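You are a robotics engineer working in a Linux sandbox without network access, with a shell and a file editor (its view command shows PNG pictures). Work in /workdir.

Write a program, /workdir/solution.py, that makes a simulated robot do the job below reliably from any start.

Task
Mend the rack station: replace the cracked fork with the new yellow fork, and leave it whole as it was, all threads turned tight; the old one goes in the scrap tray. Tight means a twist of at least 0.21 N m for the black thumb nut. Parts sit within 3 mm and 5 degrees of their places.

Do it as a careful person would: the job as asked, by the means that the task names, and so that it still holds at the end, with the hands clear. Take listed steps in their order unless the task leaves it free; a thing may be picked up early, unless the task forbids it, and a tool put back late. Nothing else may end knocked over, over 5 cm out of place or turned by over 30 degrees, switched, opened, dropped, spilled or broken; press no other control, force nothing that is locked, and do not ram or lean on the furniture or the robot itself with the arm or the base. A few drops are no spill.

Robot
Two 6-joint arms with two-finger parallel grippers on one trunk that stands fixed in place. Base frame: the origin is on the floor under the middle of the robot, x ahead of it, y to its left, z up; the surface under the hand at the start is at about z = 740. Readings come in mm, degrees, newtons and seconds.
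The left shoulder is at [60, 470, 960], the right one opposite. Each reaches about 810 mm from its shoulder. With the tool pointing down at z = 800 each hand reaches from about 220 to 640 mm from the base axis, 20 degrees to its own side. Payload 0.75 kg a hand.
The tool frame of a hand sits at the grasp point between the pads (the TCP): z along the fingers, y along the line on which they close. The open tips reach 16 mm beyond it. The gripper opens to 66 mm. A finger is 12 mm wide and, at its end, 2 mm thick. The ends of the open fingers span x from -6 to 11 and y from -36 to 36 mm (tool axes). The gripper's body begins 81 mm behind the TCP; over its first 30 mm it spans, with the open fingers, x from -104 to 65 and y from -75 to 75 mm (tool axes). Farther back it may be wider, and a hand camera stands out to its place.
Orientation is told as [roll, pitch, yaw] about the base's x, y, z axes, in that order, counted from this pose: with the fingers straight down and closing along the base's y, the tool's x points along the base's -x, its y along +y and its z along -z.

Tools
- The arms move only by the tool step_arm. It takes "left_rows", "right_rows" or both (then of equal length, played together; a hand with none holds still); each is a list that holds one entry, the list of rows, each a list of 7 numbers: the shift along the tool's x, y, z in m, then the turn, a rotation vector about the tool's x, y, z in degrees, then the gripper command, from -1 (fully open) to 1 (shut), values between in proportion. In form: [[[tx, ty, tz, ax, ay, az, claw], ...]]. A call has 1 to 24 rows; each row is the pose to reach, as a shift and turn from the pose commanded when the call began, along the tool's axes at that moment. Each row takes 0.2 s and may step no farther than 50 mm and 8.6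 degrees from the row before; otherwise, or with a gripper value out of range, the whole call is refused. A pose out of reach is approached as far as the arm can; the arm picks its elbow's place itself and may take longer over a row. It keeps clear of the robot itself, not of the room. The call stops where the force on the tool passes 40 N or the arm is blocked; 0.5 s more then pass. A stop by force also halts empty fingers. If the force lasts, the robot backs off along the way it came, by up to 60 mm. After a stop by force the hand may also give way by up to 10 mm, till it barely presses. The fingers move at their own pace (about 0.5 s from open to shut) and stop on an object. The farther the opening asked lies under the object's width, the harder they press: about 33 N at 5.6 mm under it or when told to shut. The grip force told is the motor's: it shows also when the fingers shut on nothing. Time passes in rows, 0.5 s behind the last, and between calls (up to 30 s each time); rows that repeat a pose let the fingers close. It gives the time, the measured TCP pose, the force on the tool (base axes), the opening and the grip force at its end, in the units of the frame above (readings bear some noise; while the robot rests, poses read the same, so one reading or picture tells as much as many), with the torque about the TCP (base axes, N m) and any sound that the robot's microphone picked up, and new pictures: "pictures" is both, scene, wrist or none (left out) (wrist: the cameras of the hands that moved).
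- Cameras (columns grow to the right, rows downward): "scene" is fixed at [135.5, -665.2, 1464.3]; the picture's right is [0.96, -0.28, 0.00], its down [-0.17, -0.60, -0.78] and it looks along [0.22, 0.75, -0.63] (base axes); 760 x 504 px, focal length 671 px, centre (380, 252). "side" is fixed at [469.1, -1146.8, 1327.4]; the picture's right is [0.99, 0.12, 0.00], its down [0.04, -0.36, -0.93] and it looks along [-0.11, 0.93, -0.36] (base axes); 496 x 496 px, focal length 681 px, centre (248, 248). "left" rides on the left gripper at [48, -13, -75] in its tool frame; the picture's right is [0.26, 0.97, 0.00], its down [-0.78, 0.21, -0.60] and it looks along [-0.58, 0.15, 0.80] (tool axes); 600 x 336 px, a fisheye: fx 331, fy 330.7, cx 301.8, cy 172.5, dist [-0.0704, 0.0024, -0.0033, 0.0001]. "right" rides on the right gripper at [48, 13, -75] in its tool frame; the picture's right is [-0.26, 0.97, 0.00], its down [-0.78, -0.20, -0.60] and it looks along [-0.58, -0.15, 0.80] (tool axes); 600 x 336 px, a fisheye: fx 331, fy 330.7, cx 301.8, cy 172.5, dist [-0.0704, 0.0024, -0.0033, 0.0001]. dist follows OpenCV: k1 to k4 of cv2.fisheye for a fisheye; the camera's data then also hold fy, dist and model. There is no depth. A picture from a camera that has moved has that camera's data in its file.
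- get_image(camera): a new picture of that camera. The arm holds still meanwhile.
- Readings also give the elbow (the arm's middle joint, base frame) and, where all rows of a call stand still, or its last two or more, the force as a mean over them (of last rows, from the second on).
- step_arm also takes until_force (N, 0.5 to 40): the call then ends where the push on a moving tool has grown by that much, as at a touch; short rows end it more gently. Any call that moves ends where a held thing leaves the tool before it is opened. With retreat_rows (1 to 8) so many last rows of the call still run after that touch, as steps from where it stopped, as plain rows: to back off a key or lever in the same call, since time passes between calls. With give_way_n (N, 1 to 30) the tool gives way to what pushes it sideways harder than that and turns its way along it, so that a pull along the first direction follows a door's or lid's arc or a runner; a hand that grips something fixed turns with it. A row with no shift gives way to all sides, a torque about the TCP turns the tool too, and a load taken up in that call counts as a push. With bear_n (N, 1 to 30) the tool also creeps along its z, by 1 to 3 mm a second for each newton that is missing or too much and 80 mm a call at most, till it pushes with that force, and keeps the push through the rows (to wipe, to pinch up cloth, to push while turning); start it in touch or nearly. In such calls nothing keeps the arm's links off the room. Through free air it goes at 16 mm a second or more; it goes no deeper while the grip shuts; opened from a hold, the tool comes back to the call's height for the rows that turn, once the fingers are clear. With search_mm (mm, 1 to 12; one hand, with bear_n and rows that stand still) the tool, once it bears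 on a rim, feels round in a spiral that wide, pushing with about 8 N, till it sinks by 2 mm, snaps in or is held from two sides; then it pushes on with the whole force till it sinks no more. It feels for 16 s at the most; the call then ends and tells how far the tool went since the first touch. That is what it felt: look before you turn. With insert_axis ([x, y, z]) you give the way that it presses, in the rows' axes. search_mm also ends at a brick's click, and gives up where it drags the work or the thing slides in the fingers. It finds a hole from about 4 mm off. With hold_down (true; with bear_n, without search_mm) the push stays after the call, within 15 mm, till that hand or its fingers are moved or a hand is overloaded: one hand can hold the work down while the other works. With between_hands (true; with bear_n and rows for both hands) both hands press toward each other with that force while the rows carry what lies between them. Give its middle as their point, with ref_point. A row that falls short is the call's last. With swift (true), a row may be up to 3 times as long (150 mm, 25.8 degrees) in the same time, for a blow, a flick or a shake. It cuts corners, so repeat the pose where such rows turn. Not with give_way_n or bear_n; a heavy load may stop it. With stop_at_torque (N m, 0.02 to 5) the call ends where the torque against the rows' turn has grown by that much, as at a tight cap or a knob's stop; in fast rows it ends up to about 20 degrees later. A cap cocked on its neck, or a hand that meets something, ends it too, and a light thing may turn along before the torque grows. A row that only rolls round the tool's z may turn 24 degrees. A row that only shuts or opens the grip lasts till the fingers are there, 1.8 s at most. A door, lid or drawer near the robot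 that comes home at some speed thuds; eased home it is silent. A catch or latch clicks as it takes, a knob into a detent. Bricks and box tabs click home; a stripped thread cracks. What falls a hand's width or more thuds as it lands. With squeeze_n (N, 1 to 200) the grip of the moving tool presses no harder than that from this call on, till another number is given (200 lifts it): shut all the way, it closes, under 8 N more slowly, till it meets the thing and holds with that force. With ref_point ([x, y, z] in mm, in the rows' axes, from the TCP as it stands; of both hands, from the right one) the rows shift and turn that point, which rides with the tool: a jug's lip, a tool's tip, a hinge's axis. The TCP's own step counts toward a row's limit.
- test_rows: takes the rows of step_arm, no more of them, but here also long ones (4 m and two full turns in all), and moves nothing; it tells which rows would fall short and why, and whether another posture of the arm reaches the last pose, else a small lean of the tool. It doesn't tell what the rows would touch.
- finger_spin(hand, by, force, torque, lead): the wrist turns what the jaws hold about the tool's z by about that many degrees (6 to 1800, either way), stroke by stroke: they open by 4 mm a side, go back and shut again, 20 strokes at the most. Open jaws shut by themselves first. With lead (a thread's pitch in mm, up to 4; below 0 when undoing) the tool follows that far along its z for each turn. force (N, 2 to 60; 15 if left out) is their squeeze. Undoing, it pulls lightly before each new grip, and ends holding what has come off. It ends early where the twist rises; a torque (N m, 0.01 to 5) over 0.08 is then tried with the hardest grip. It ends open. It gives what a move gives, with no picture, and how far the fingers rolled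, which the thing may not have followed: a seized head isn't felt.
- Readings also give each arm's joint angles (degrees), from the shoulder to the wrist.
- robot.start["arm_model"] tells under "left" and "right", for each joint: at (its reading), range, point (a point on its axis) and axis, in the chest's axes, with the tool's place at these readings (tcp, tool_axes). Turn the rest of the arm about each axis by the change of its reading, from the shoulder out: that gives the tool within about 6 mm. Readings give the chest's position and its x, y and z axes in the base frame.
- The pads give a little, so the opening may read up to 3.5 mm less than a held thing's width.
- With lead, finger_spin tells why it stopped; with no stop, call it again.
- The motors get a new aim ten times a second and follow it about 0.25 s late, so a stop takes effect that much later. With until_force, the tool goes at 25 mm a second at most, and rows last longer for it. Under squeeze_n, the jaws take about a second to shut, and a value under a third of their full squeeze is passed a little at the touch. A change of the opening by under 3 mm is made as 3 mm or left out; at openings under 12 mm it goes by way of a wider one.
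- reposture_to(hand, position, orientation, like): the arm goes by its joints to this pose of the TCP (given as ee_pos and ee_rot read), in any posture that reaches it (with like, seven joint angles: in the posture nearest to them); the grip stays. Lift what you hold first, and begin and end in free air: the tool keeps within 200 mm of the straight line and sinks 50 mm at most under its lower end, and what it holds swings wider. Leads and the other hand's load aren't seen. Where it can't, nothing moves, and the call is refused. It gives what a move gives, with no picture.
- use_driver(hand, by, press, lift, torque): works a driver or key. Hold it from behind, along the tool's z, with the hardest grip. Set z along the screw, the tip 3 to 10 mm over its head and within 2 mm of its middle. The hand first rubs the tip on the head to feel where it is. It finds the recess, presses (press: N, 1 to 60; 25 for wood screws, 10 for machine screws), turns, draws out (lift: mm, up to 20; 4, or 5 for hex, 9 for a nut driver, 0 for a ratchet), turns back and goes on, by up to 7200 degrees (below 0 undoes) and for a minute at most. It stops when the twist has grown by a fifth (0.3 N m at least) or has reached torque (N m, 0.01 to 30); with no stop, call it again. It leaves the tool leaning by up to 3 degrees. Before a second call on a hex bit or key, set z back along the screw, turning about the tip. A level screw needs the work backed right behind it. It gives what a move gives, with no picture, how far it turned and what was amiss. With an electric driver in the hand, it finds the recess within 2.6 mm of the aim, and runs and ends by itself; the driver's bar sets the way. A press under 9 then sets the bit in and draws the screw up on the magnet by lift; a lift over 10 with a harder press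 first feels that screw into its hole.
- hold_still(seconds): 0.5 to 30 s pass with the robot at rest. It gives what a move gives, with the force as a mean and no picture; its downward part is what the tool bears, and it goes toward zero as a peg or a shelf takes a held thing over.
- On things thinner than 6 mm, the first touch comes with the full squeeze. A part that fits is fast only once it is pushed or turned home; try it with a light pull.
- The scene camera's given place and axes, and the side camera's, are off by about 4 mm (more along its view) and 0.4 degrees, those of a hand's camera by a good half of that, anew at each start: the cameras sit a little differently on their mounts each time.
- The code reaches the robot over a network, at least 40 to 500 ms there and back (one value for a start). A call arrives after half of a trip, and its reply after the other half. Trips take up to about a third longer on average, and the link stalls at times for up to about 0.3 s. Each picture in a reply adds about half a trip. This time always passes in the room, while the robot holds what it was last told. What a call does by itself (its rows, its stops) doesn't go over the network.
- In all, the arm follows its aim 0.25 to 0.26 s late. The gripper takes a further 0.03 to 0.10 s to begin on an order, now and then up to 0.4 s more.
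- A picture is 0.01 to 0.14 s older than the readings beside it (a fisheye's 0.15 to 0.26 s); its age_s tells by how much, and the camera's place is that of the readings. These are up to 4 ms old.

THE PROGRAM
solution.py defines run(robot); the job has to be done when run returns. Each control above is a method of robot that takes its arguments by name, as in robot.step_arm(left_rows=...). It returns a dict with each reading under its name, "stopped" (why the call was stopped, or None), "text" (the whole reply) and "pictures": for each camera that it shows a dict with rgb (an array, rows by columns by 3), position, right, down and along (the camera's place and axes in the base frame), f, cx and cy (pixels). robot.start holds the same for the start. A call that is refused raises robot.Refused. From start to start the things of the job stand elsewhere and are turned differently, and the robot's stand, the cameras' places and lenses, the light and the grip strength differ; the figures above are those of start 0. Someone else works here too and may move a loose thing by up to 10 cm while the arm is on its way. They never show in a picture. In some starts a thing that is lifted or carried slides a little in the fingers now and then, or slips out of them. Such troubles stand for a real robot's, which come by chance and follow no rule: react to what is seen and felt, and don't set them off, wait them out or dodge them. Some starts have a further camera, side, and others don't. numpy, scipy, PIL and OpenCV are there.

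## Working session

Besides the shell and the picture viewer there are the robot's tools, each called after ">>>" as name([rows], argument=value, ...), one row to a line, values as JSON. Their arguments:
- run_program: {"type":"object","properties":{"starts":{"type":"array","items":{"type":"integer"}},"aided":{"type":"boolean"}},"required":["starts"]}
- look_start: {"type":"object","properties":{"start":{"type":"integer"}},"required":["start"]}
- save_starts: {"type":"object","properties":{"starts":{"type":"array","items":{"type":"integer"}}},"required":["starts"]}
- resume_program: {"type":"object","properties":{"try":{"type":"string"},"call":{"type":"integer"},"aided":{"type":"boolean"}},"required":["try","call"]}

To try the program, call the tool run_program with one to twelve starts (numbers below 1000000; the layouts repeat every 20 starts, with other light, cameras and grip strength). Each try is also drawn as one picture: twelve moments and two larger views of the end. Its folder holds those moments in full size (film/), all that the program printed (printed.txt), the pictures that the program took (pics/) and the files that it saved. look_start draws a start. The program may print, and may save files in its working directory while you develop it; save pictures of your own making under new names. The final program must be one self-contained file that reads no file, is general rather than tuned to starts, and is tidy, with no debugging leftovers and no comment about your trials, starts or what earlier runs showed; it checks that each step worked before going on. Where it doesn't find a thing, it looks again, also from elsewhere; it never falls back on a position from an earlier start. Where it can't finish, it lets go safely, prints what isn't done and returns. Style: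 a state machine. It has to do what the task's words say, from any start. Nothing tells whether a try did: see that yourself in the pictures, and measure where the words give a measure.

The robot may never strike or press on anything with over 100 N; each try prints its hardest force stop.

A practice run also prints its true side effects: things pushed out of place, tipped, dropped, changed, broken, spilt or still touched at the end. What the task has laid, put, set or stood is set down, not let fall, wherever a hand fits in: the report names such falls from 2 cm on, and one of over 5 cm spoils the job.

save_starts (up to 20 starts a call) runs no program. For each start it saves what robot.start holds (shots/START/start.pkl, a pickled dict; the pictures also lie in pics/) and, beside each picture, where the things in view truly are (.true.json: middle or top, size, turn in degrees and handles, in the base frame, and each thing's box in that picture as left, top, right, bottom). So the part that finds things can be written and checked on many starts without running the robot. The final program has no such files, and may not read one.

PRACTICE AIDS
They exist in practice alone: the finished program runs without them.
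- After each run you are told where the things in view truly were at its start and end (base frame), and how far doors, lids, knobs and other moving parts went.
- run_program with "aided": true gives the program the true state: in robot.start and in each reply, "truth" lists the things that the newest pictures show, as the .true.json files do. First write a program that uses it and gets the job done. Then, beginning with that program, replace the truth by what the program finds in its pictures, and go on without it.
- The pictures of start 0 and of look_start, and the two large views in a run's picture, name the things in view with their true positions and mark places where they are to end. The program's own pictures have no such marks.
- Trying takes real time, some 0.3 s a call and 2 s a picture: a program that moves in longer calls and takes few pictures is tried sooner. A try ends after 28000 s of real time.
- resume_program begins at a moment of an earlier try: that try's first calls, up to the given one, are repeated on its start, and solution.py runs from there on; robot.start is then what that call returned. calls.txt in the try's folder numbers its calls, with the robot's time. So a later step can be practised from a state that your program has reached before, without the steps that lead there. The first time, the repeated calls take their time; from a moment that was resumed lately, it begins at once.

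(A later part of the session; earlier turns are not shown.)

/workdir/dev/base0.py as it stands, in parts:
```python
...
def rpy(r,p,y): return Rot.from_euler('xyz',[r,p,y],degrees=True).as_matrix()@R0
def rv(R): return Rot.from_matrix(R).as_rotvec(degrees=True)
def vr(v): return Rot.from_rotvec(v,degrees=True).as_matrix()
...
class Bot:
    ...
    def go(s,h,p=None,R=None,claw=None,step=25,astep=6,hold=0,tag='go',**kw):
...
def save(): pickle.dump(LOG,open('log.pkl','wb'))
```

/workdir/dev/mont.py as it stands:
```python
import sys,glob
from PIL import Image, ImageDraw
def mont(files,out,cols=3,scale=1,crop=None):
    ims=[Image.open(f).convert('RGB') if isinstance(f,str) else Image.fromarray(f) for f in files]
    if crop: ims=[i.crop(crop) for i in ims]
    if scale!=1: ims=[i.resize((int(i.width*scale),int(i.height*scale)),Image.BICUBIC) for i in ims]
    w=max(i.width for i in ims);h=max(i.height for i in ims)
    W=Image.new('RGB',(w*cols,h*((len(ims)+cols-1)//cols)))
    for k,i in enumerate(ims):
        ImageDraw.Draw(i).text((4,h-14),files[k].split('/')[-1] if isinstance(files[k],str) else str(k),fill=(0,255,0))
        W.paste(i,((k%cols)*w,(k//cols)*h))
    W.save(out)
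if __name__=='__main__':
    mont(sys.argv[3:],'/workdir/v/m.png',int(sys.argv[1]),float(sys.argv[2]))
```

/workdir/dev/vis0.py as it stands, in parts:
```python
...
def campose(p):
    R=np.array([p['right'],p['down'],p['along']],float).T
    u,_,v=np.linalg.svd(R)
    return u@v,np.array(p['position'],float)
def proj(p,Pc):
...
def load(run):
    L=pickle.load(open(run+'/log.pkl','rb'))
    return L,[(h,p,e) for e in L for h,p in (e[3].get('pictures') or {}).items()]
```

```bash
cd /workdir; cat > dev/kin0.py <<'E'
import sys; sys.path.insert(0,'dev')
from vis0 import *
from base0 import rpy,rv,vr
L,P=load('runs/002_start0')
st=pickle.load(open('shots/0/start.pkl','rb'))
def fk(m,q):
    R=np.eye(3);t=np.zeros(3)
    for a,p,d in zip(m['axis'],m['point'],np.array(q)-m['at']):
        a=np.array(a,float)
        if not a.any(): continue
        Rj=vr(a/np.linalg.norm(a)*d); t=t+R@(np.array(p)-Rj@p); R=R@Rj
    return R@m['tcp']+t+[0,0,960],R@np.array(m['tool_axes']).T
def ik(m,p,R,q0):
    idx=[0,1,3,4,5,6]
    def f(x):
        q=np.array(q0,float);q[idx]=x;a,B=fk(m,q);return np.r_[a-p,3*rv(B@R.T)]
    q=np.array(q0,float); q[idx]=least_squares(f,q[idx]).x; return q
np.set_printoptions(precision=2,suppress=True,linewidth=200)
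for tag,h,cmd,r in L:
    if 'time_s' not in r: continue
    m=st['arm_model'][h]; q=np.array(r[h+'_joint angles']); p,R=fk(m,q)
    qc=ik(m,*cmd[h],q); qm=ik(m,np.array(r[h+'_ee_pos']),rpy(*r[h+'_ee_rot']),q)
    print(h[0],p-r[h+'_ee_pos'],np.delete(q,2),np.delete(qm-qc,2))
E
python3 dev/kin0.py; python3 - <<'E'
import pickle,numpy as np
for s in (0,1,5):
    m=pickle.load(open(f'/workdir/shots/{s}/start.pkl','rb'))['arm_model']
    for h in m:
        P=np.array(m[h]['point']);print(P[1],np.linalg.norm(P[3]-P[1]),np.linalg.norm(P[5]-P[3]),np.linalg.norm(P[5]-m[h]['tcp']))
E
```

```text
l [ 0.08 -0.03  0.32] [ 45.1  -8.7 100.1   0.2  88.8  45.2] [ 0.1   0.44 -0.11  0.21 -0.12  0.19]
r [-0.23  0.17  0.22] [52.5 37.6 46.7  0.  96.1 52.5] [-0.25  0.3  -0.76  0.06  0.88 -0.15]
r [0.43 0.21 0.26] [53.7 41.9 47.8  0.1 90.  53.8] [-0.23  0.14 -1.23  0.04  0.87 -0.13]
r [-0.08  0.13 -0.37] [51.1 41.9 53.2  0.  85.5 51.3] [ 0.08  0.82 -1.   -0.02  0.68  0.28]
r [ 0.31 -0.53  0.05] [49.9 38.5 60.7 -0.1 82.   4.9] [ 0.33  1.47 -0.68 -0.1   0.32  0.34]
r [-0.25  0.01 -0.39] [ 46.7  40.2  55.8   0.2  84.3 -33.5] [ 0.16 -0.07  0.13  0.25  0.11  0.03]
r [-0.14 -0.11 -0.09] [46.7 45.  52.7  0.  83.   1.2] [ 0.22 -0.08  0.11  0.01  0.57 -0.28]
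r [ 0.25 -0.23 -0.16] [49.4 38.  59.7  0.  83.4 49.4] [-0.21  1.27 -0.31  0.01  0.11 -0.21]
r [-0.2   0.08 -0.22] [57.8 35.4 69.8 -0.2 75.9 57.6] [-0.1   1.3  -0.68 -0.2   0.44 -0.15]
r [ 0.43 -0.18 -0.02] [ 66.2  34.3  83.8 -22.2  56.2  77.6] [-0.22  0.94 -0.69  0.05  0.26 -0.35]
r [ 0.09 -0.26  0.53] [ 73.1  37.8  92.  -52.8  50.5 108.5] [-0.22 -0.27 -0.68  0.37  0.3  -0.6 ]
r [ 0.32 -0.45 -0.27] [57.8 29.  75.2 -0.3 77.1 57.8] [ 0.24  1.04  0.14 -0.31  0.05  0.31]
r [-0.27  0.4  -0.2 ] [ 42.9  59.7  16.7  13.5 110.7  47.4] [ 1.27 -2.73  5.62 -1.49 -1.47  0.03]
r [-0.28  0.36  0.35] [ 44.8  -8.3 102.1  -1.   85.5  44.9] [ 2.24 -1.9   2.9  -1.06 -1.64  2.42]
l [-0.21 -0.18 -0.32] [52.9 39.5 43.6  0.3 96.9 52.9] [-0.44 -0.58  0.98  0.2  -0.5  -0.41]
l [ 0.21 -0.01 -0.21] [54.2 43.8 44.4  0.2 91.  54.2] [-0.37 -0.58  0.06  0.22 -0.3  -0.37]
l [ 0.26 -0.06 -0.2 ] [51.3 42.3 53.7  0.2 84.8  6.5] [ 0.32  1.28 -0.59  0.19  0.1   0.5 ]
l [-0.24 -0.41  0.17] [ 47.6  42.2  52.6   0.2  85.6 -32.3] [ 0.32 -0.06  0.62  0.23 -0.18  0.5 ]
l [-0.14  0.22  0.38] [52.7 23.8 88.7  0.3 68.  52.5] [-0.43  0.84 -0.45  0.3   0.08 -0.54]
l [ 0.15 -0.22 -0.08] [54.5 30.1 92.9  0.3 56.3 54.4] [-0.37 -0.54 -0.56  0.19  0.35 -0.37]
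l [0.32 0.   0.16] [54.6 30.3 93.1  0.2 56.1 11.1] [-0.29 -0.25 -0.47  0.26  0.27  0.27]
l [0.31 0.27 0.35] [54.6 30.3 93.1  0.2 56.3 11. ] [-0.1  -0.1  -0.46  0.28  0.21  0.24]
l [0.51 0.05 0.35] [54.6 30.3 93.1  0.2 56.4 10.8] [ 0.11  0.   -0.42  0.19  0.18  0.31]
l [ 0.27 -0.23  0.35] [54.6 30.3 93.1  0.3 56.5 10.6] [ 0.26  0.18 -0.52  0.24  0.3   0.23]
l [ 0.21 -0.49  0.35] [54.5 30.3 93.1  0.3 56.6 10.4] [ 0.31  0.3  -0.49  0.26  0.25  0.27]
l [ 0.31 -0.04  0.25] [54.  30.3 93.1  0.3 56.9 10. ] [ 0.19  0.56 -0.52  0.3   0.23  0.13]
l [ 0.24 -0.09  0.08] [53.8 30.3 93.3  0.3 56.9  9.8] [ 0.37  0.82 -0.39  0.22  0.04  0.34]
l [ 0.21  0.34 -0.46] [53.8 30.3 93.4  0.2 56.7  9.8] [ 0.02  0.5  -0.28  0.18  0.06  0.02]
l [ 0.21  0.26 -0.46] [53.8 30.3 93.4  0.2 56.6  9.9] [-0.34  0.21 -0.21  0.16  0.19 -0.22]
l [-0.49  0.19 -0.46] [54.1 30.3 93.4  0.2 56.5 10.1] [-0.33  0.11 -0.27  0.26  0.22 -0.27]
l [-0.62 -0.04 -0.46] [54.2 30.3 93.4  0.2 56.3 10.2] [-0.42 -0.04 -0.22  0.21  0.13 -0.34]
l [ 0.04  0.52 -0.36] [54.3 30.3 93.4  0.2 56.2 10.4] [-0.38 -0.16 -0.21  0.19  0.14 -0.29]
l [-0.39  0.16 -0.36] [54.6 30.3 93.4  0.2 56.1 10.6] [-0.32 -0.31 -0.16  0.17  0.15 -0.21]
l [-0.16  0.34 -0.25] [54.9 30.4 93.4  0.2 55.8 11. ] [-0.32 -0.49 -0.1   0.12  0.06 -0.18]
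[ 60. 470.   0.] 305.8582841774929 300.0066832588901 199.74168318105262
[  60. -470.    0.] 305.8475437207237 300.0148163007954 199.7377530663645
[ 60. 470.   0.] 305.8136033599552 300.0142663274532 199.75132039613655
[  60. -470.    0.] 305.83663940084097 299.92594085873935 199.74098227454473
[ 60. 470.   0.] 305.86732417831104 300.0086332091128 199.75680213699857
[  60. -470.    0.] 305.83940230127314 299.982566160102 199.74719021803534
```

```bash
cd /workdir
cat > dev/p1_geom.py <<'E'
import cv2
import numpy as np
from scipy.spatial import ConvexHull
from scipy.spatial.transform import Rotation

# --------------------------------------------------------------------------
# Poses (4 x 4, millimetres and degrees)
# --------------------------------------------------------------------------

DOWN = np.diag([-1.0, 1.0, -1.0])
UP = np.array([0.0, 0.0, 1.0])


def unit(v):
    return v / (np.linalg.norm(v, axis=-1, keepdims=True) + 1e-12)


def turn(vector):
    return Rotation.from_rotvec(np.array(vector, float), degrees=True).as_matrix()


def turn_of(matrix):
    return Rotation.from_matrix(matrix[:3, :3]).as_rotvec(degrees=True)


def pose(place=(0, 0, 0), matrix=None):
    result = np.eye(4)
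    result[:3, 3] = place
    if matrix is not None:
        result[:3, :3] = matrix
    return result


def upright(x, y, z, yaw=0.0):
    return pose((x, y, z), turn((0, 0, yaw)))


def inv(a):
    return pose(-a[:3, :3].T @ a[:3, 3], a[:3, :3].T)


def carry(a, points):
    return np.asarray(points, float) @ a[:3, :3].T + a[:3, 3]


def nudge(a, step):
    """The pose shifted by step[:3] and turned about its own origin by step[3:]."""
    return pose(a[:3, 3] + step[:3], turn(step[3:]) @ a[:3, :3])


def between(a, b):
    """The step that nudges pose a into pose b."""
    return np.r_[b[:3, 3] - a[:3, 3], turn_of(b[:3, :3] @ a[:3, :3].T)]


def yaw_of(a):
    return float(np.degrees(np.arctan2(a[1, 0] - a[0, 1], a[0, 0] + a[1, 1])))


def tilt_of(a):
    return float(np.degrees(np.arccos(np.clip(abs(a[2, 2]), 0, 1))))


def wrap(angle, period=360.0):
    return (angle + period / 2) % period - period / 2


def spread(*sigmas):
    return np.diag(np.square(np.array(sigmas, float)))


E
cat > dev/p2_shapes.py <<'E'
# --------------------------------------------------------------------------
# Shapes: convex solids that hide things, and the edges that show in pictures
# --------------------------------------------------------------------------

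# Rough looks of the materials: (brightness, yellowness, redness).
BLACK = (55, 0, 0)
WHITE = (215, -5, 0)
STEEL = (135, -3, 0)
DARK_STEEL = (100, 0, 0)
OCHRE = (120, 90, 40)
YELLOW = (200, 160, 25)
BEIGE = (170, 20, 20)
OLIVE = (115, 20, 10)
RED = (105, 60, 140)
GROUND = (170, 0, 0)
UNKNOWN = (np.nan, np.nan, np.nan)


def ring(radius, z, centre=(0, 0), count=16):
    angle = np.arange(count) * 2 * np.pi / count
    return np.c_[centre[0] + radius * np.cos(angle), centre[1] + radius * np.sin(angle), np.full(count, z)]


class Shape:
    """A rigid thing: its solids, its fixed edges and its round sides."""

    def __init__(self, step=2.0):
        self.step = step
        self.solids = []
        self.sides = []
        self.points = np.zeros((0, 3))
        self.tangents = np.zeros((0, 3))

    def solid(self, corners, look):
        planes = np.unique(np.round(ConvexHull(corners).equations, 4), axis=0)
        corners = np.asarray(corners, float)
        middle = (corners.min(0) + corners.max(0)) / 2
        self.solids.append((planes, np.array(look, float), middle, np.linalg.norm(corners - middle, axis=1).max()))

    def edge(self, a, b, margin=1.0):
        a, b = np.array(a, float), np.array(b, float)
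        length = np.linalg.norm(b - a)
        count = max(1, int((length - 2 * margin) / self.step + 0.5))
        share = 0.5 + (np.arange(count) - (count - 1) / 2) * self.step / length
        self.add(a + share[:, None] * (b - a), np.tile(unit(b - a), (count, 1)))

    def add(self, points, tangents):
        self.points = np.r_[self.points, points]
        self.tangents = np.r_[self.tangents, tangents]

    def circle(self, radius, z, centre=(0, 0), keep=None):
        points = ring(radius, z, centre, max(12, int(2 * np.pi * radius / self.step)))
        if keep is not None:
            points = points[keep(points)]
        self.add(points, unit(np.cross(UP, points - (centre[0], centre[1], z))))

    def outline(self, corners, z, closed=True):
        for a, b in zip(corners, corners[1:] + corners[:1] if closed else corners[1:]):
            self.edge((*a, z), (*b, z))

    def prism(self, corners, z0, z1, look, edges=True):
        self.solid([(*c, z) for c in corners for z in (z0, z1)], look)
        if edges:
            self.outline(corners, z0)
            self.outline(corners, z1)
            for c in corners:
                self.edge((*c, z0), (*c, z1))

    def box(self, x0, x1, y0, y1, z0, z1, look, edges=True):
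        self.prism([(x0, y0), (x1, y0), (x1, y1), (x0, y1)], z0, z1, look, edges)

    def round(self, r0, r1, z0, z1, look, centre=(0, 0), rims=(0, 1)):
        self.solid(np.r_[ring(r0, z0, centre, 20), ring(r1, z1, centre, 20)], look)
        for k in rims:
            self.circle((r0, r1)[k], (z0, z1)[k], centre)
        self.sides.append((np.array(centre, float), r0, r1, z0, z1))

    def edges_from(self, eye):
        """All edge points and their directions, with the outlines of round sides as seen from eye."""
        points, tangents = [self.points], [self.tangents]
        for centre, r0, r1, z0, z1 in self.sides:
            slope = (r1 - r0) / (z1 - z0)
            offset = eye[:2] - centre
            cosine = (r0 + slope * (eye[2] - z0)) / (np.linalg.norm(offset) + 1e-9)
            if abs(cosine) >= 0.98:
                continue
            count = max(1, int((z1 - z0) / self.step))
            share = (np.arange(count)[:, None] + 0.5) / count
            for sign in (-1, 1):
                angle = np.arctan2(offset[1], offset[0]) + sign * np.arccos(cosine)
                out = np.array([np.cos(angle), np.sin(angle)])
                a, b = np.r_[centre + r0 * out, z0], np.r_[centre + r1 * out, z1]
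                points.append(a + share * (b - a))
                tangents.append(np.tile(unit(b - a), (count, 1)))
        return np.concatenate(points), np.concatenate(tangents)

    def hit(self, eye, rays, shrink=0.0):
        """For rays from eye: the distance to the nearest solid, and the look of the face that is met."""
        depth = np.full(len(rays), np.inf)
        looks = np.zeros((len(rays), 3))
        rise = np.zeros(len(rays))
        for planes, look, middle, radius in self.solids:
            along = rays @ (middle - eye)
            near = np.flatnonzero(np.sum((middle - eye) ** 2) - along ** 2 < radius ** 2)
            if not len(near):
                continue
            slope = rays[near] @ planes[:, :3].T
            slope[np.abs(slope) < 1e-9] = 1e-9
            reach = -(planes[:, :3] @ eye + planes[:, 3] + shrink) / slope
            entries = np.where(slope < 0, reach, -np.inf)
            enter = entries.max(1)
            met = (enter < np.where(slope > 0, reach, np.inf).min(1)) & (enter > 0) & (enter < depth[near])
            depth[near[met]] = enter[met]
            looks[near[met]] = look
            rise[near[met]] = planes[entries[met].argmax(1), 2]
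        return depth, looks * (0.75 + 0.25 * rise[:, None])


E
cat > dev/p4_view.py <<'E'
# --------------------------------------------------------------------------
# Pictures, and the fitting of shapes to the edges in them
# --------------------------------------------------------------------------

class View:
    """One picture with its lens. Poses of things are told in the camera's frame."""

    def __init__(self, picture):
        self.rgb = np.asarray(picture["rgb"], np.float32)
        self.focus = np.array([picture["f"], picture.get("fy", picture["f"])], float)
        self.centre = np.array([picture["cx"], picture["cy"]], float)
        self.dist = np.array(picture["dist"], float) if picture.get("model") == "fisheye" else None
        u, _, v = np.linalg.svd(np.array([picture["right"], picture["down"], picture["along"]], float).T)
        self.told = pose(picture["position"], u @ v)
        self.height, self.width = self.rgb.shape[:2]
        red, green, blue = np.moveaxis(self.rgb, 2, 0)
        self.planes = np.dstack([0.35 * red + 0.5 * green + 0.15 * blue, (red + green) / 2 - blue, red - green])
        self.slopes = {}
        self.blockers = []

    def bend(self, angle):
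        square = angle * angle
        k = self.dist
        return 1 + square * (k[0] + square * (k[1] + square * (k[2] + square * k[3])))

    def project(self, points):
        flat = points[..., :2]
        if self.dist is None:
            return self.centre + self.focus * flat / np.maximum(points[..., 2:], 1e-6)
        radius = np.linalg.norm(flat, axis=-1, keepdims=True) + 1e-9
        angle = np.minimum(np.arctan2(radius, points[..., 2:]), 1.5)
        return self.centre + self.focus * flat * (angle * self.bend(angle) / radius)

    def rays(self, pixels):
        flat = (np.asarray(pixels, float) - self.centre) / self.focus
        if self.dist is None:
            return unit(np.concatenate([flat, np.ones_like(flat[..., :1])], -1))
        radius = np.linalg.norm(flat, axis=-1, keepdims=True) + 1e-9
        angle = radius
        for _ in range(8):
            angle = radius / self.bend(np.minimum(angle, 1.4))
        return np.concatenate([flat * np.sin(angle) / radius, np.cos(angle)], -1)

    def inside(self, pixels, margin=3):
        u, v = pixels[..., 0], pixels[..., 1]
        within = (u > margin) & (u < self.width - 1 - margin) & (v > margin) & (v < self.height - 1 - margin)
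        if self.dist is not None:
            within &= np.hypot(u - self.centre[0], v - self.centre[1]) < 0.53 * self.width
        return within

    def slope(self, blur):
        """Colour gradients, across and down, against the local brightness."""
        if blur not in self.slopes:
            smooth = cv2.GaussianBlur(self.planes, (0, 0), blur)
            scale = (blur + 1) * 15 / (cv2.GaussianBlur(self.planes[..., 0], (0, 0), 6)[..., None] + 30)
            self.slopes[blur] = [cv2.Sobel(smooth, cv2.CV_32F, 1 - k, k) * scale for k in (0, 1)]
        return self.slopes[blur]


def sample(image, pixels):
    return cv2.remap(image, pixels.astype(np.float32), None, cv2.INTER_LINEAR, borderMode=cv2.BORDER_REPLICATE)


def trace(things, rays, shrink=0.0):
    """The nearest of the things, each a shape and its pose, along rays from the camera."""
    depth = np.full(len(rays), np.inf)
    looks = np.tile(np.array(GROUND, float), (len(rays), 1))
    for shape, at in things:
        reach, look = shape.hit(inv(at)[:3, 3], rays @ at[:3, :3], shrink)
        nearer = reach < depth
        depth[nearer], looks[nearer] = reach[nearer], look[nearer]
    return depth, looks


class Edges:
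    """The edges of a group of things that show in a view, and the contrast to expect across each."""

    def __init__(self, view, group, at, others=(), clear=4.0, margin=3):
        self.view = view
        things = [(shape, at @ place) for shape, place in group]
        points, tangents = [], []
        for shape, place in things:
            own_points, own_tangents = shape.edges_from(inv(place)[:3, 3])
            points.append(carry(place, own_points))
            tangents.append(own_tangents @ place[:3, :3].T)
        points, tangents = np.concatenate(points), np.concatenate(tangents)
        pixels = view.project(points)
        along = view.project(points + 0.1 * tangents) - pixels
        distance = np.linalg.norm(points, axis=1)
        keep = view.inside(pixels, margin) & (points[:, 2] > 10)
        keep &= np.linalg.norm(along, axis=1) > 0.025 * view.focus[0] / distance
        things += list(others)
        index = np.flatnonzero(keep)
        index = index[trace(things, unit(points[index]), 0.3)[0] > distance[index] - 0.5]
        points, pixels, distance = points[index], pixels[index], distance[index]
        normals = unit(along[index])[:, ::-1] * (1, -1)
        sides = [trace(things, view.rays(pixels + 1.3 * k * normals))[1] for k in (-1, 1)]
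        contrast = sides[1] - sides[0]
        keep = np.linalg.norm(np.nan_to_num(contrast), axis=1) > 22
        for offset in ((clear, 0), (-clear, 0), (0, clear), (0, -clear)):
            keep &= trace(view.blockers, view.rays(pixels + offset))[0] > distance
        self.points = carry(inv(at), points[keep])
        self.normals = normals[keep]
        self.colours = unit(contrast[keep])
        self.weights = np.minimum(np.linalg.norm(contrast[keep], axis=1) / 80, 1.0)

    def response(self, pixels, blur):
        """How strongly the expected edges show at pixels, an array of edges by places."""
        across, down = (np.einsum("npc,nc->np", sample(s, pixels), self.colours) for s in self.view.slope(blur))
        strength = across * self.normals[:, :1] + down * self.normals[:, 1:]
        askew = across * self.normals[:, 1:] - down * self.normals[:, :1]
        return strength - 0.5 * np.abs(askew)

    def match(self, at, reach, blur):
        """The way to the likeliest edge along each normal, in pixels, and the trust in it."""
        pixels = self.view.project(carry(at, self.points))
        steps = np.arange(-reach - 0.5, reach + 0.75, 0.5)
        profile = self.response(pixels[:, None] + steps[None, :, None] * self.normals[:, None], blur)
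        left, middle, right = profile[:, :-2], profile[:, 1:-1], profile[:, 2:]
        quality = np.where((middle >= left) & (middle > right) & (middle > 8), middle / (np.abs(middle) + 40), 0)
        best = (quality * np.exp(-0.5 * (steps[1:-1] / (0.7 * reach)) ** 2)).argmax(1)
        pick = np.arange(len(best)), best
        shift = 0.25 * (left[pick] - right[pick]) / np.minimum(left[pick] - 2 * middle[pick] + right[pick], -1e-6)
        return steps[1:-1][best] + np.clip(shift, -0.5, 0.5), quality[pick]

    def score(self, at):
        """The share of the expected edges that are found in place."""
        if len(self.points) < 8:
            return 0.0
        way, quality = self.match(at, 2.5, 0.8)
        return float(np.sum(self.weights * np.minimum(quality * 2, 1) * np.exp(-0.5 * (way / 1.2) ** 2))
                     / self.weights.sum())


E
cat > dev/model0.py <<'E'
import sys; sys.path.insert(0,'/workdir/dev')
exec(open('/workdir/dev/p1_geom.py').read()); exec(open('/workdir/dev/p2_shapes.py').read()); exec(open('/workdir/dev/p4_view.py').read())
import pickle
from scipy.optimize import least_squares
from mont import mont
np.set_printoptions(precision=2,suppress=True,linewidth=200)
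def load(run):
    L=pickle.load(open(run+'/log.pkl','rb'))
    return L,[(h,p,e) for e in L for h,p in (e[3].get('pictures') or {}).items()]
def draw(view,items,scale=2,gamma=.8):
    im=cv2.resize((255*(view.rgb/255)**gamma).astype(np.uint8),None,fx=scale,fy=scale,interpolation=cv2.INTER_CUBIC)
    for pts,col in items:
        for u in pts: cv2.circle(im,tuple(np.round(((u+.5)*scale-.5)*16).astype(int).tolist()),12,col,-1,cv2.LINE_AA,4)
    return im
E
cat dev/base0.py > solution.py; cat >> solution.py <<'E'
def run(robot):
    b=Bot(robot)
    T={t['name']:t for t in robot.start['truth']}
    c=np.array(T['clamp bar']['centre'])*[1,1,0]
    def lean(h,p,R):
        S=np.array([60,470 if h=='left' else -470,960.])
        for k in range(40):
            w=p-199.75*R[:,2]-S
            if np.linalg.norm(w)<597: break
            ax=np.cross(R[:,2],w); R=vr(ax/np.linalg.norm(ax))@R
        return R
    try:
        for h,s in (('right',-1),('left',1)):
            o='left' if h=='right' else 'right'
            b.go(o,[280,-s*280,1060],rpy(0,0,0))
            V=[([-75,30,1000],0),([-75,20,945],0),([-55,50,925],-45),([-25,70,925],-80),([-5,55,900],-60),([-130,30,925],0),([-140,30,860],0),([-140,30,925],0),([-70,10,930],0),([-70,30,940],30)]
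            for p,y in V:
                p=c+[p[0],s*p[1],p[2]]
                b.go(h,p,lean(h,p,rpy(0,0,s*y)),hold=3,pictures='wrist')
            b.go(h,c+[-80,s*110,960],rpy(0,0,0))
            b.go(h,c+[-150,s*130,900],rpy(0,15,0))
            for cl in (-1,-.5,0,.5,1,-1):
                b.go(h,claw=cl,hold=4,pictures='wrist',tag='finger')
            b.go(h,c+[-150,s*130,960],rpy(0,0,0))
    finally: save()
E
```

```text
(no output)
```

>>> run_program(starts=[2,4], aided=true)

```text
start 2: the program ran to its end; ended at 85 s after 40 calls; force stops 0; side effects: none; picture: runs/003_start2/film.png
truly, at the start (base frame, mm): yellow fork middle [291.0, -58.0, 747.0], turned -166.0 degrees; clamp bar middle [455.0, 40.0, 830.0], turned -90.0 degrees; empty tool holder middle [395.0, 40.0, 831.0], turned -90.0 degrees; black thumb nut middle [455.0, 88.0, 845.0], turned -90.0 degrees; black thumb nut middle [455.0, -8.0, 845.0], turned -90.0 degrees; cracked fork middle [425.0, 40.0, 817.0], turned -90.0 degrees; fork scrap top [440.0, -160.0, 744.0], turned -90.0 degrees; rack station leaflet middle [638.0, 57.0, 873.0], turned -90.0 degrees; scrap tray middle [440.0, -160.0, 752.0], turned -90.0 degrees; flange disc middle [355.0, -330.0, 744.0], turned -90.0 degrees; long sanding strip middle [460.0, -330.0, 763.0], turned 0.0 degrees
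truly, at the end (base frame, mm): yellow fork middle [291.0, -58.0, 747.0], turned -166.0 degrees; clamp bar middle [455.0, 40.0, 830.0], turned -90.0 degrees; empty tool holder middle [395.0, 40.0, 831.0], turned -90.0 degrees; black thumb nut middle [455.0, 88.0, 845.0], turned -90.0 degrees; black thumb nut middle [455.0, -8.0, 845.0], turned -90.0 degrees; cracked fork middle [425.0, 40.0, 817.0], turned -90.0 degrees; fork scrap top [440.0, -160.0, 744.0], turned -90.0 degrees; flange disc middle [355.0, -330.0, 744.0], turned -90.0 degrees; long sanding strip middle [460.0, -330.0, 763.0], turned 0.0 degrees; flange disc middle [355.0, -420.0, 744.0], turned -90.0 degrees; long sanding strip middle [460.0, -368.0, 763.0], turned 0.0 degrees; rack station leaflet middle [638.0, 57.0, 873.0], turned -90.0 degrees; long sanding strip middle [460.0, -406.0, 763.0], turned 0.0 degrees; scrap tray middle [440.0, -160.0, 752.0], turned -90.0 degrees; long sanding strip middle [460.0, -444.0, 763.0], turned 0.0 degrees; slotted hub middle [345.0, -510.0, 758.0], turned -90.0 degrees
0.3] rot [0.1, 0.3, 0.0] err [-0.5  2.3  0.3] [ 0.1  0.3 -0. ] F [-3.5, 4.0, -1.7] gap 66.1 0.1 
go left t49.9 pos [382.6, 59.6, 950.3] rot [-0.5, -0.2, 0.1] err [ 2.6 -0.4  5.3] [-0.5 -0.2  0.1] F [0.3, 0.0, 1.1] gap 66.1 0.1 
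go left t52.8 pos [399.6, 87.3, 916.9] rot [-0.1, 0.8, -44.9] err [-0.4 -2.7 -8.1] [0.5 0.6 0.1] F [2.1, -4.4, -0.4] gap 66.1 0.0 
go left t55.3 pos [428.4, 108.7, 926.1] rot [-0.3, 0.3, -80.1] err [-1.6 -1.3  1.1] [ 0.2  0.3 -0.1] F [-3.7, 2.7, -0.5] gap 66.1 0.1 
go left t57.5 pos [446.7, 93.4, 900.2] rot [-0.2, 0.2, -60.5] err [-3.3 -1.6  0.2] [ 0.1  0.3 -0.5] F [-2.8, 3.6, -0.2] gap 66.1 0.1 
go left t60.8 pos [328.5, 68.7, 918.4] rot [0.7, 0.2, -0.2] err [ 3.5 -1.3 -6.6] [ 0.7  0.2 -0.2] F [2.5, -3.7, 0.2] gap 66.1 0.0 
go left t62.7 pos [318.9, 69.0, 865.4] rot [-0.4, -0.5, 0.1] err [ 3.9 -1.   5.4] [-0.4 -0.5  0.1] F [1.4, 0.5, 1.1] gap 66.1 0.0 
go left t64.6 pos [315.6, 74.9, 914.3] rot [1.4, 0.6, 0.2] err [  0.6   4.9 -10.7] [1.4 0.6 0.2] F [-0.1, 1.1, -2.0] gap 66.1 0.2 
go left t66.5 pos [382.6, 49.2, 930.2] rot [0.2, 0.0, 0.1] err [-2.4 -0.8  0.2] [0.2 0.  0.1] F [-3.6, 4.1, -1.1] gap 66.1 0.0 
go left t68.8 pos [384.5, 66.2, 931.3] rot [0.8, 0.1, 29.4] err [-0.5 -3.8 -8.7] [ 0.6  0.5 -0.6] F [3.2, -4.8, -0.4] gap 66.1 0.1 
go left t70.5 pos [374.5, 147.1, 954.4] rot [0.3, 0.7, 0.2] err [-0.5 -2.9 -5.6] [0.3 0.7 0.2] F [2.7, -3.4, 0.9] gap 66.1 0.1 
go left t72.0 pos [304.6, 169.0, 898.8] rot [0.1, 14.9, -0.2] err [-0.4 -1.  -1.2] [ 0.1 -0.1 -0.2] F [3.0, -2.3, 0.4] gap 66.1 0.0 
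finger left t73.6 pos [304.3, 169.4, 898.4] rot [0.1, 15.0, -0.2] err [-0.7 -0.6 -1.6] [ 0.1 -0.  -0.2] F [1.8, -1.8, -0.2] gap 66.1 0.2 
finger left t75.5 pos [304.7, 169.5, 898.5] rot [0.0, 15.0, -0.1] err [-0.3 -0.5 -1.5] [-0.  -0.  -0.1] F [2.1, -2.3, -0.1] gap 50.1 0.1 
finger left t77.5 pos [304.0, 170.3, 898.6] rot [0.2, 15.2, -0.1] err [-1.   0.3 -1.4] [ 0.2  0.2 -0.2] F [0.5, -1.0, -0.5] gap 33.0 0.1 
finger left t79.4 pos [304.3, 169.8, 898.6] rot [0.0, 15.1, -0.2] err [-0.7 -0.2 -1.4] [ 0.   0.1 -0.2] F [1.4, -1.8, 0.4] gap 16.0 0.0 
finger left t81.3 pos [303.7, 170.4, 898.8] rot [0.1, 15.3, -0.2] err [-1.3  0.4 -1.2] [ 0.1  0.3 -0.2] F [0.7, 0.2, -0.3] gap 0.0 25.5 
finger left t83.4 pos [304.4, 170.7, 898.8] rot [0.2, 15.1, -0.1] err [-0.6  0.7 -1.2] [ 0.2  0.1 -0.2] F [0.9, -0.2, -1.0] gap 66.1 0.0 
go left t84.7 pos [307.3, 171.9, 957.6] rot [0.1, 0.6, -0.1] err [ 2.3  1.9 -2.4] [ 0.1  0.6 -0.1] F [0.7, -2.1, 1.2] gap 66.1 0.0

start 4: the program ran to its end; ended at 93 s after 40 calls; force stops 0; side effects: none; picture: runs/003_start4/film.png
truly, at the start (base frame, mm): yellow fork middle [355.0, 196.0, 747.0], turned 100.0 degrees; clamp bar middle [405.0, -10.0, 830.0], turned -90.0 degrees; empty tool holder middle [345.0, -10.0, 831.0], turned -90.0 degrees; black thumb nut middle [405.0, 38.0, 845.0], turned -90.0 degrees; black thumb nut middle [405.0, -58.0, 845.0], turned -90.0 degrees; cracked fork middle [375.0, -10.0, 817.0], turned -90.0 degrees; fork scrap top [390.0, -210.0, 744.0], turned -90.0 degrees; scrap tray middle [390.0, -210.0, 752.0], turned -90.0 degrees; rack station leaflet middle [587.0, -10.0, 873.0], turned -90.0 degrees; long sanding strip middle [410.0, -380.0, 763.0], turned 0.0 degrees; flange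 disc middle [305.0, -380.0, 744.0], turned -90.0 degrees; long sanding strip middle [410.0, -418.0, 763.0], turned 0.0 degrees; long sanding strip middle [410.0, -456.0, 763.0], turned 0.0 degrees; flange disc middle [305.0, -470.0, 744.0], turned -90.0 degrees
truly, at the end (base frame, mm): yellow fork middle [355.0, 196.0, 747.0], turned 100.0 degrees; clamp bar middle [405.0, -10.0, 830.0], turned -90.0 degrees; empty tool holder middle [345.0, -10.0, 831.0], turned -90.0 degrees; black thumb nut middle [405.0, 38.0, 845.0], turned -90.0 degrees; black thumb nut middle [405.0, -58.0, 845.0], turned -90.0 degrees; cracked fork middle [375.0, -10.0, 817.0], turned -90.0 degrees; fork scrap top [390.0, -210.0, 744.0], turned -90.0 degrees; flange disc middle [305.0, -380.0, 744.0], turned -90.0 degrees; long sanding strip middle [410.0, -380.0, 763.0], turned 0.0 degrees; scrap tray middle [390.0, -210.0, 752.0], turned -90.0 degrees; long sanding strip middle [410.0, -418.0, 763.0], turned 0.0 degrees; long sanding strip middle [410.0, -456.0, 763.0], turned 0.0 degrees; flange disc middle [305.0, -470.0, 744.0], turned -90.0 degrees; rack station leaflet middle [587.0, -10.0, 873.0], turned -90.0 degrees; long sanding strip middle [410.0, -494.0, 763.0], turned 0.0 degrees; long strip rack middle [410.0, -475.0, 747.0], turned -90.0 degrees
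, 24.0, 1001.4] rot [0.1, -0.1, -0.1] err [0.3 4.  1.4] [ 0.1 -0.1 -0.1] F [-3.2, 4.7, -2.3] gap 66.0 0.2 
go left t54.0 pos [332.7, 9.8, 950.5] rot [-0.5, -0.4, 0.0] err [ 2.7 -0.2  5.5] [-0.5 -0.4 -0. ] F [1.4, -0.3, 1.0] gap 66.0 0.0 
go left t57.2 pos [348.8, 38.7, 916.1] rot [0.3, 0.8, -45.0] err [-1.2 -1.3 -8.9] [ 0.8  0.4 -0. ] F [2.7, -4.4, -0.5] gap 66.0 0.1 
go left t59.9 pos [377.4, 60.7, 917.6] rot [-0.4, 0.9, -79.7] err [-2.6  0.7 -7.4] [0.8 0.6 0.3] F [-0.8, -0.1, -0.9] gap 66.0 0.2 
go left t62.3 pos [398.1, 43.9, 901.3] rot [0.1, 0.2, -60.7] err [-1.9 -1.1  1.3] [ 0.2  0.  -0.7] F [-1.3, 2.2, 0.6] gap 66.0 0.1 
go left t65.9 pos [277.5, 20.5, 917.8] rot [0.9, 0.0, -0.1] err [ 2.5  0.5 -7.2] [ 0.9 -0.  -0.1] F [2.5, -4.6, -0.7] gap 66.0 0.2 
go left t68.1 pos [269.1, 19.2, 865.6] rot [-0.3, -0.6, -0.1] err [ 4.1 -0.8  5.6] [-0.3 -0.6 -0.1] F [0.3, 0.7, 0.9] gap 66.0 0.1 
go left t70.3 pos [267.0, 22.6, 912.5] rot [1.6, 0.2, -0.1] err [  2.    2.6 -12.5] [ 1.6  0.2 -0.1] F [0.0, 0.8, -1.4] gap 66.0 0.1 
go left t72.5 pos [334.5, -0.2, 930.0] rot [0.3, -0.3, 0.1] err [-0.5 -0.2  0. ] [ 0.3 -0.3  0.1] F [-3.4, 4.5, 0.0] gap 66.0 0.1 
go left t75.0 pos [333.8, 16.8, 930.2] rot [1.0, -0.2, 29.4] err [-1.2 -3.2 -9.8] [ 1.   0.3 -0.6] F [2.5, -4.7, -0.4] gap 66.0 0.0 
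go left t77.0 pos [324.3, 98.3, 955.2] rot [0.5, 0.3, 0.5] err [-0.7 -1.7 -4.8] [0.5 0.3 0.5] F [1.8, -3.1, 0.4] gap 66.0 0.1 
go left t78.7 pos [258.8, 120.1, 895.4] rot [0.6, 14.7, 0.5] err [ 3.8  0.1 -4.6] [ 0.6 -0.3  0.3] F [2.2, -2.1, -0.8] gap 66.0 0.2 
finger left t80.5 pos [257.9, 120.1, 895.2] rot [0.5, 14.8, 0.5] err [ 2.9  0.1 -4.8] [ 0.5 -0.2  0.4] F [1.4, -2.8, -0.9] gap 66.0 0.1 
finger left t82.7 pos [257.3, 120.5, 895.6] rot [0.6, 14.9, 0.4] err [ 2.3  0.5 -4.4] [ 0.6 -0.1  0.2] F [-0.4, -1.6, -1.1] gap 49.9 0.1 
finger left t84.8 pos [256.8, 120.7, 896.1] rot [0.7, 15.1, 0.4] err [ 1.8  0.7 -3.9] [0.7 0.1 0.2] F [-0.3, -0.4, -1.6] gap 33.1 0.0 
finger left t87.0 pos [257.5, 119.9, 896.1] rot [0.4, 14.9, 0.4] err [ 2.5 -0.1 -3.9] [ 0.4 -0.1  0.3] F [0.8, -2.4, 0.2] gap 16.1 0.0 
finger left t89.2 pos [257.1, 120.1, 896.3] rot [0.4, 15.0, 0.2] err [ 2.1  0.1 -3.7] [0.4 0.  0.1] F [0.8, -1.9, -0.7] gap 0.0 25.2 
finger left t91.6 pos [256.7, 120.1, 896.5] rot [0.4, 15.1, 0.2] err [ 1.7  0.1 -3.5] [0.4 0.1 0.1] F [-0.4, -0.3, -0.5] gap 65.8 0.1 
go left t93.2 pos [257.4, 120.1, 956.3] rot [0.2, 0.3, 0.1] err [ 2.4  0.1 -3.7] [0.2 0.3 0.1] F [1.9, -3.2, 0.1] gap 65.8 0.1
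```

```bash
cd /workdir; cat > dev/t.py <<'E'
exec(open('/workdir/dev/model0.py').read())
L,P=load('runs/003_start2')
ims=[(255*(p['rgb']/255.)**.55).astype(np.uint8) for h,p,e in P if e[0]=='finger' and h=='right']
mont([ims[0],ims[2],ims[3],ims[4]],'v/m.png',2,1.5)
E
python3 dev/t.py
```

```text
(no output)
```

View /workdir/v/m.png

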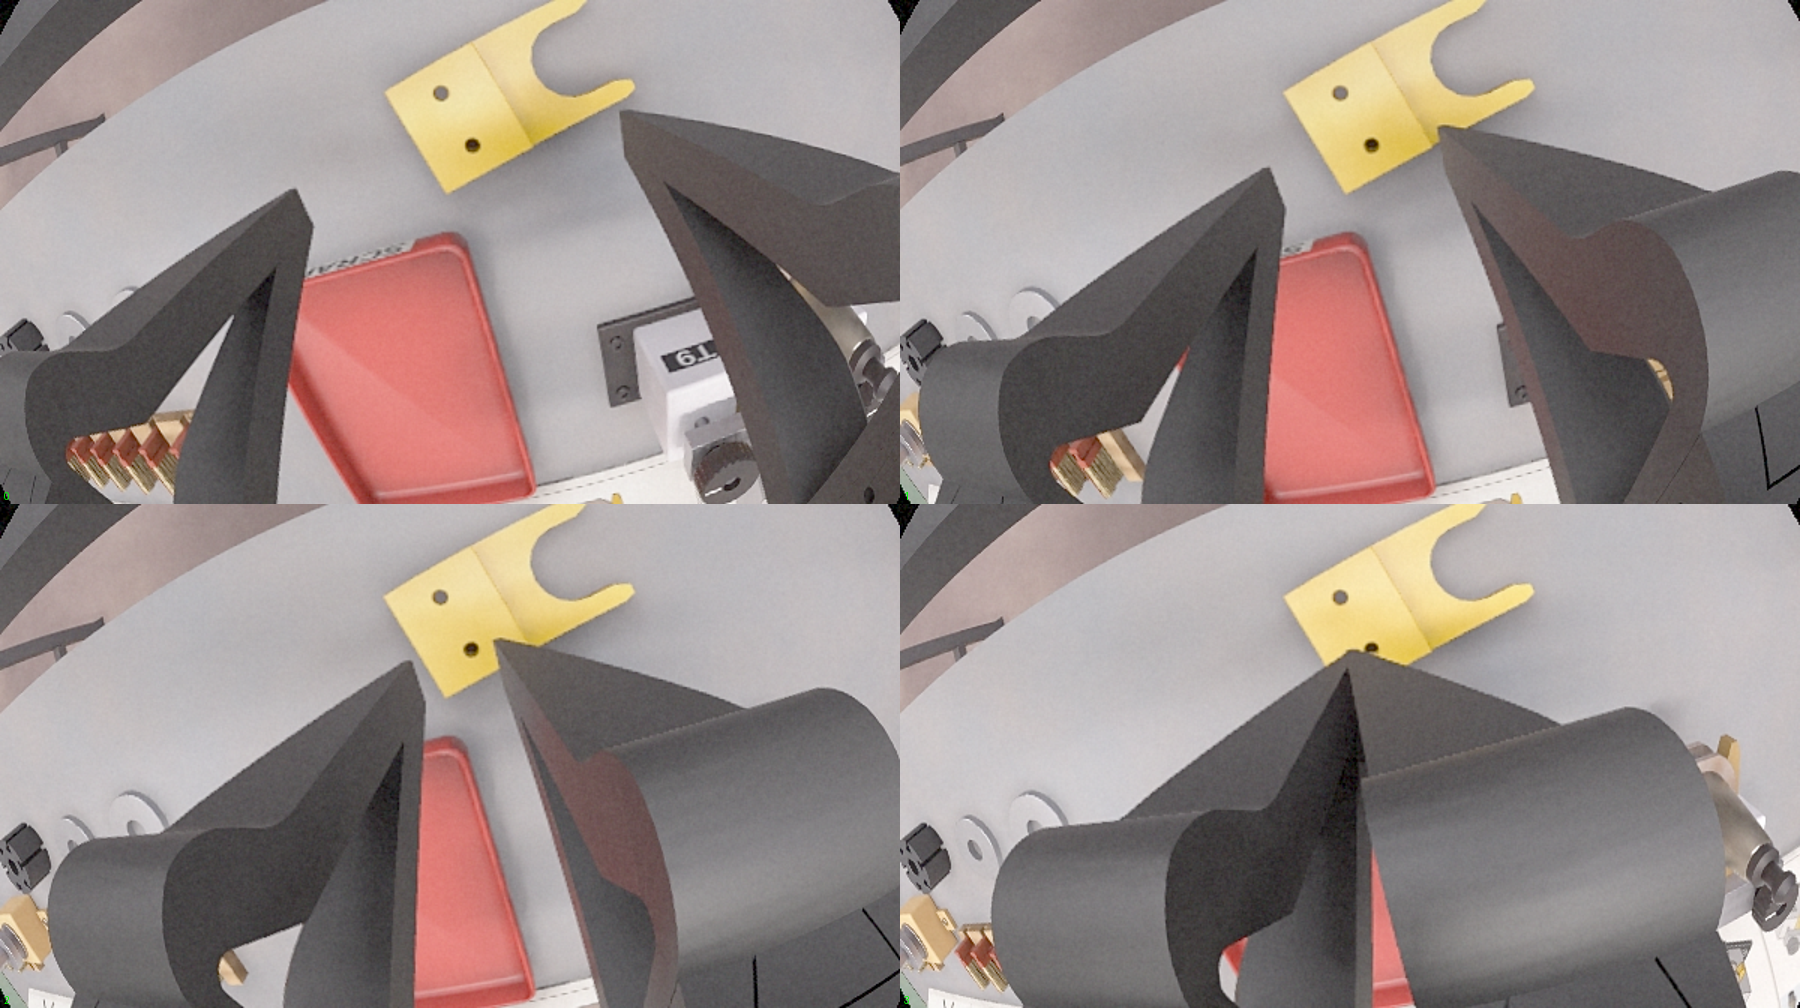

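```bash
cd /workdir; cat >> dev/model0.py <<'E'
def toolpose(r,h): return pose(r[h+'_ee_pos'],Rotation.from_euler('xyz',r[h+'_ee_rot'],degrees=True).as_matrix()@DOWN)
E
cat > dev/t.py <<'E'
exec(open('/workdir/dev/model0.py').read())
L,P=load('runs/003_start2')
F=[(p,e) for h,p,e in P if e[0]=='finger' and h=='right']
v=View(F[0][0]); M=inv(toolpose(F[0][1][3],'right'))@v.told; print(M)
gaps=[66,33,16,0]; off=[(0,0),(900,0),(0,504),(900,504)]
def ry(k,u): return M[:3,:3]@v.rays((np.array(u)-off[k]+.5)/1.5-.5)
def tri(obs,s):
    A=np.zeros((3,3));b=np.zeros(3)
    for k,u in obs:
        d=ry(k,u); Q=np.eye(3)-np.outer(d,d); A+=Q; b+=Q@(M[:3,3]-[0,s*gaps[k]/2,0])
    return np.linalg.solve(A,b)
print('far tipA',tri([(0,(297,189)),(1,(1270,167)),(2,(411,660)),(3,(1354,650))],-1))
print('far tipB',tri([(0,(313,225)),(1,(1285,208)),(2,(426,706))],-1))
print('near tipA',tri([(0,(620,112)),(1,(1437,128)),(2,(494,640)),(3,(1354,650))],1))
print('far knuckle',tri([(0,(120,348)),(1,(1112,334)),(2,(272,827)),(3,(1265,810))],-1))
print('near knuckle',tri([(0,(825,205)),(1,(1578,238)),(2,(575,762))],1))
print('near outer kn',tri([(1,(1790,171)),(2,(825,688)),(3,(1632,707))],1))
print('far outer kn',tri([(1,(962,342)),(2,(100,840)),(3,(1045,828))],-1))
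print('far cross',tri([(0,(50,351)),(1,(1018,336)),(2,(160,833)),(3,(1120,820))],-1))
def on(k,u,y):
    d=ry(k,u); return M[:3,3]+d*(y-M[1,3])/d[1]
for u in [(297,189),(313,225),(277,503),(120,348),(60,352),(30,385),(25,420),(35,460),(50,490)]: print(u,on(0,u,-33))
for u in [(1265,810),(1200,815),(1172,850),(1165,900),(1172,960),(1185,1005)]: print(u,on(3,u,0))
for u in [(620,112),(624,154),(700,290),(770,500)]: print(u,on(0,u,33))
E
python3 dev/t.py
```

```text
[[ -0.25  -0.78  -0.58  47.81]
 [  0.97  -0.2   -0.15  11.85]
 [ -0.    -0.6    0.8  -75.77]
 [  0.     0.     0.     1.  ]]
far tipA [11.78  2.4  10.08]
far tipB [ 1.99  2.14 10.18]
near tipA [11.29  2.35 11.31]
far knuckle [ 22.72  -3.07 -44.7 ]
near knuckle [ 23.83   7.4  -45.81]
near outer kn [ 31.18  25.05 -52.98]
far outer kn [ 29.11 -21.41 -49.8 ]
far cross [ 26.22 -15.11 -46.9 ]
(297, 189) [  9.46 -33.    15.12]
(313, 225) [  0.05 -33.    14.78]
(277, 503) [-13.26 -33.   -45.51]
(120, 348) [ 24.18 -33.   -46.29]
(60, 352) [ 30.61 -33.   -53.4 ]
(30, 385) [ 31.81 -33.   -59.14]
(25, 420) [ 30.59 -33.   -62.52]
(35, 460) [ 27.78 -33.   -65.14]
(50, 490) [ 24.94 -33.   -66.68]
(1265, 810) [ 27.05   0.   -50.15]
(1200, 815) [ 33.67   0.   -57.73]
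(1172, 850) [ 34.82   0.   -61.33]
(1165, 900) [ 34.24   0.   -63.8 ]
(1172, 960) [ 32.73   0.   -65.96]
(1185, 1005) [ 31.12   0.   -67.39]
(620, 112) [15.07 33.    2.26]
(624, 154) [ 6.49 33.    2.85]
(700, 290) [  3.97  33.   -32.48]
(770, 500) [ -1.17  33.   -61.18]
```

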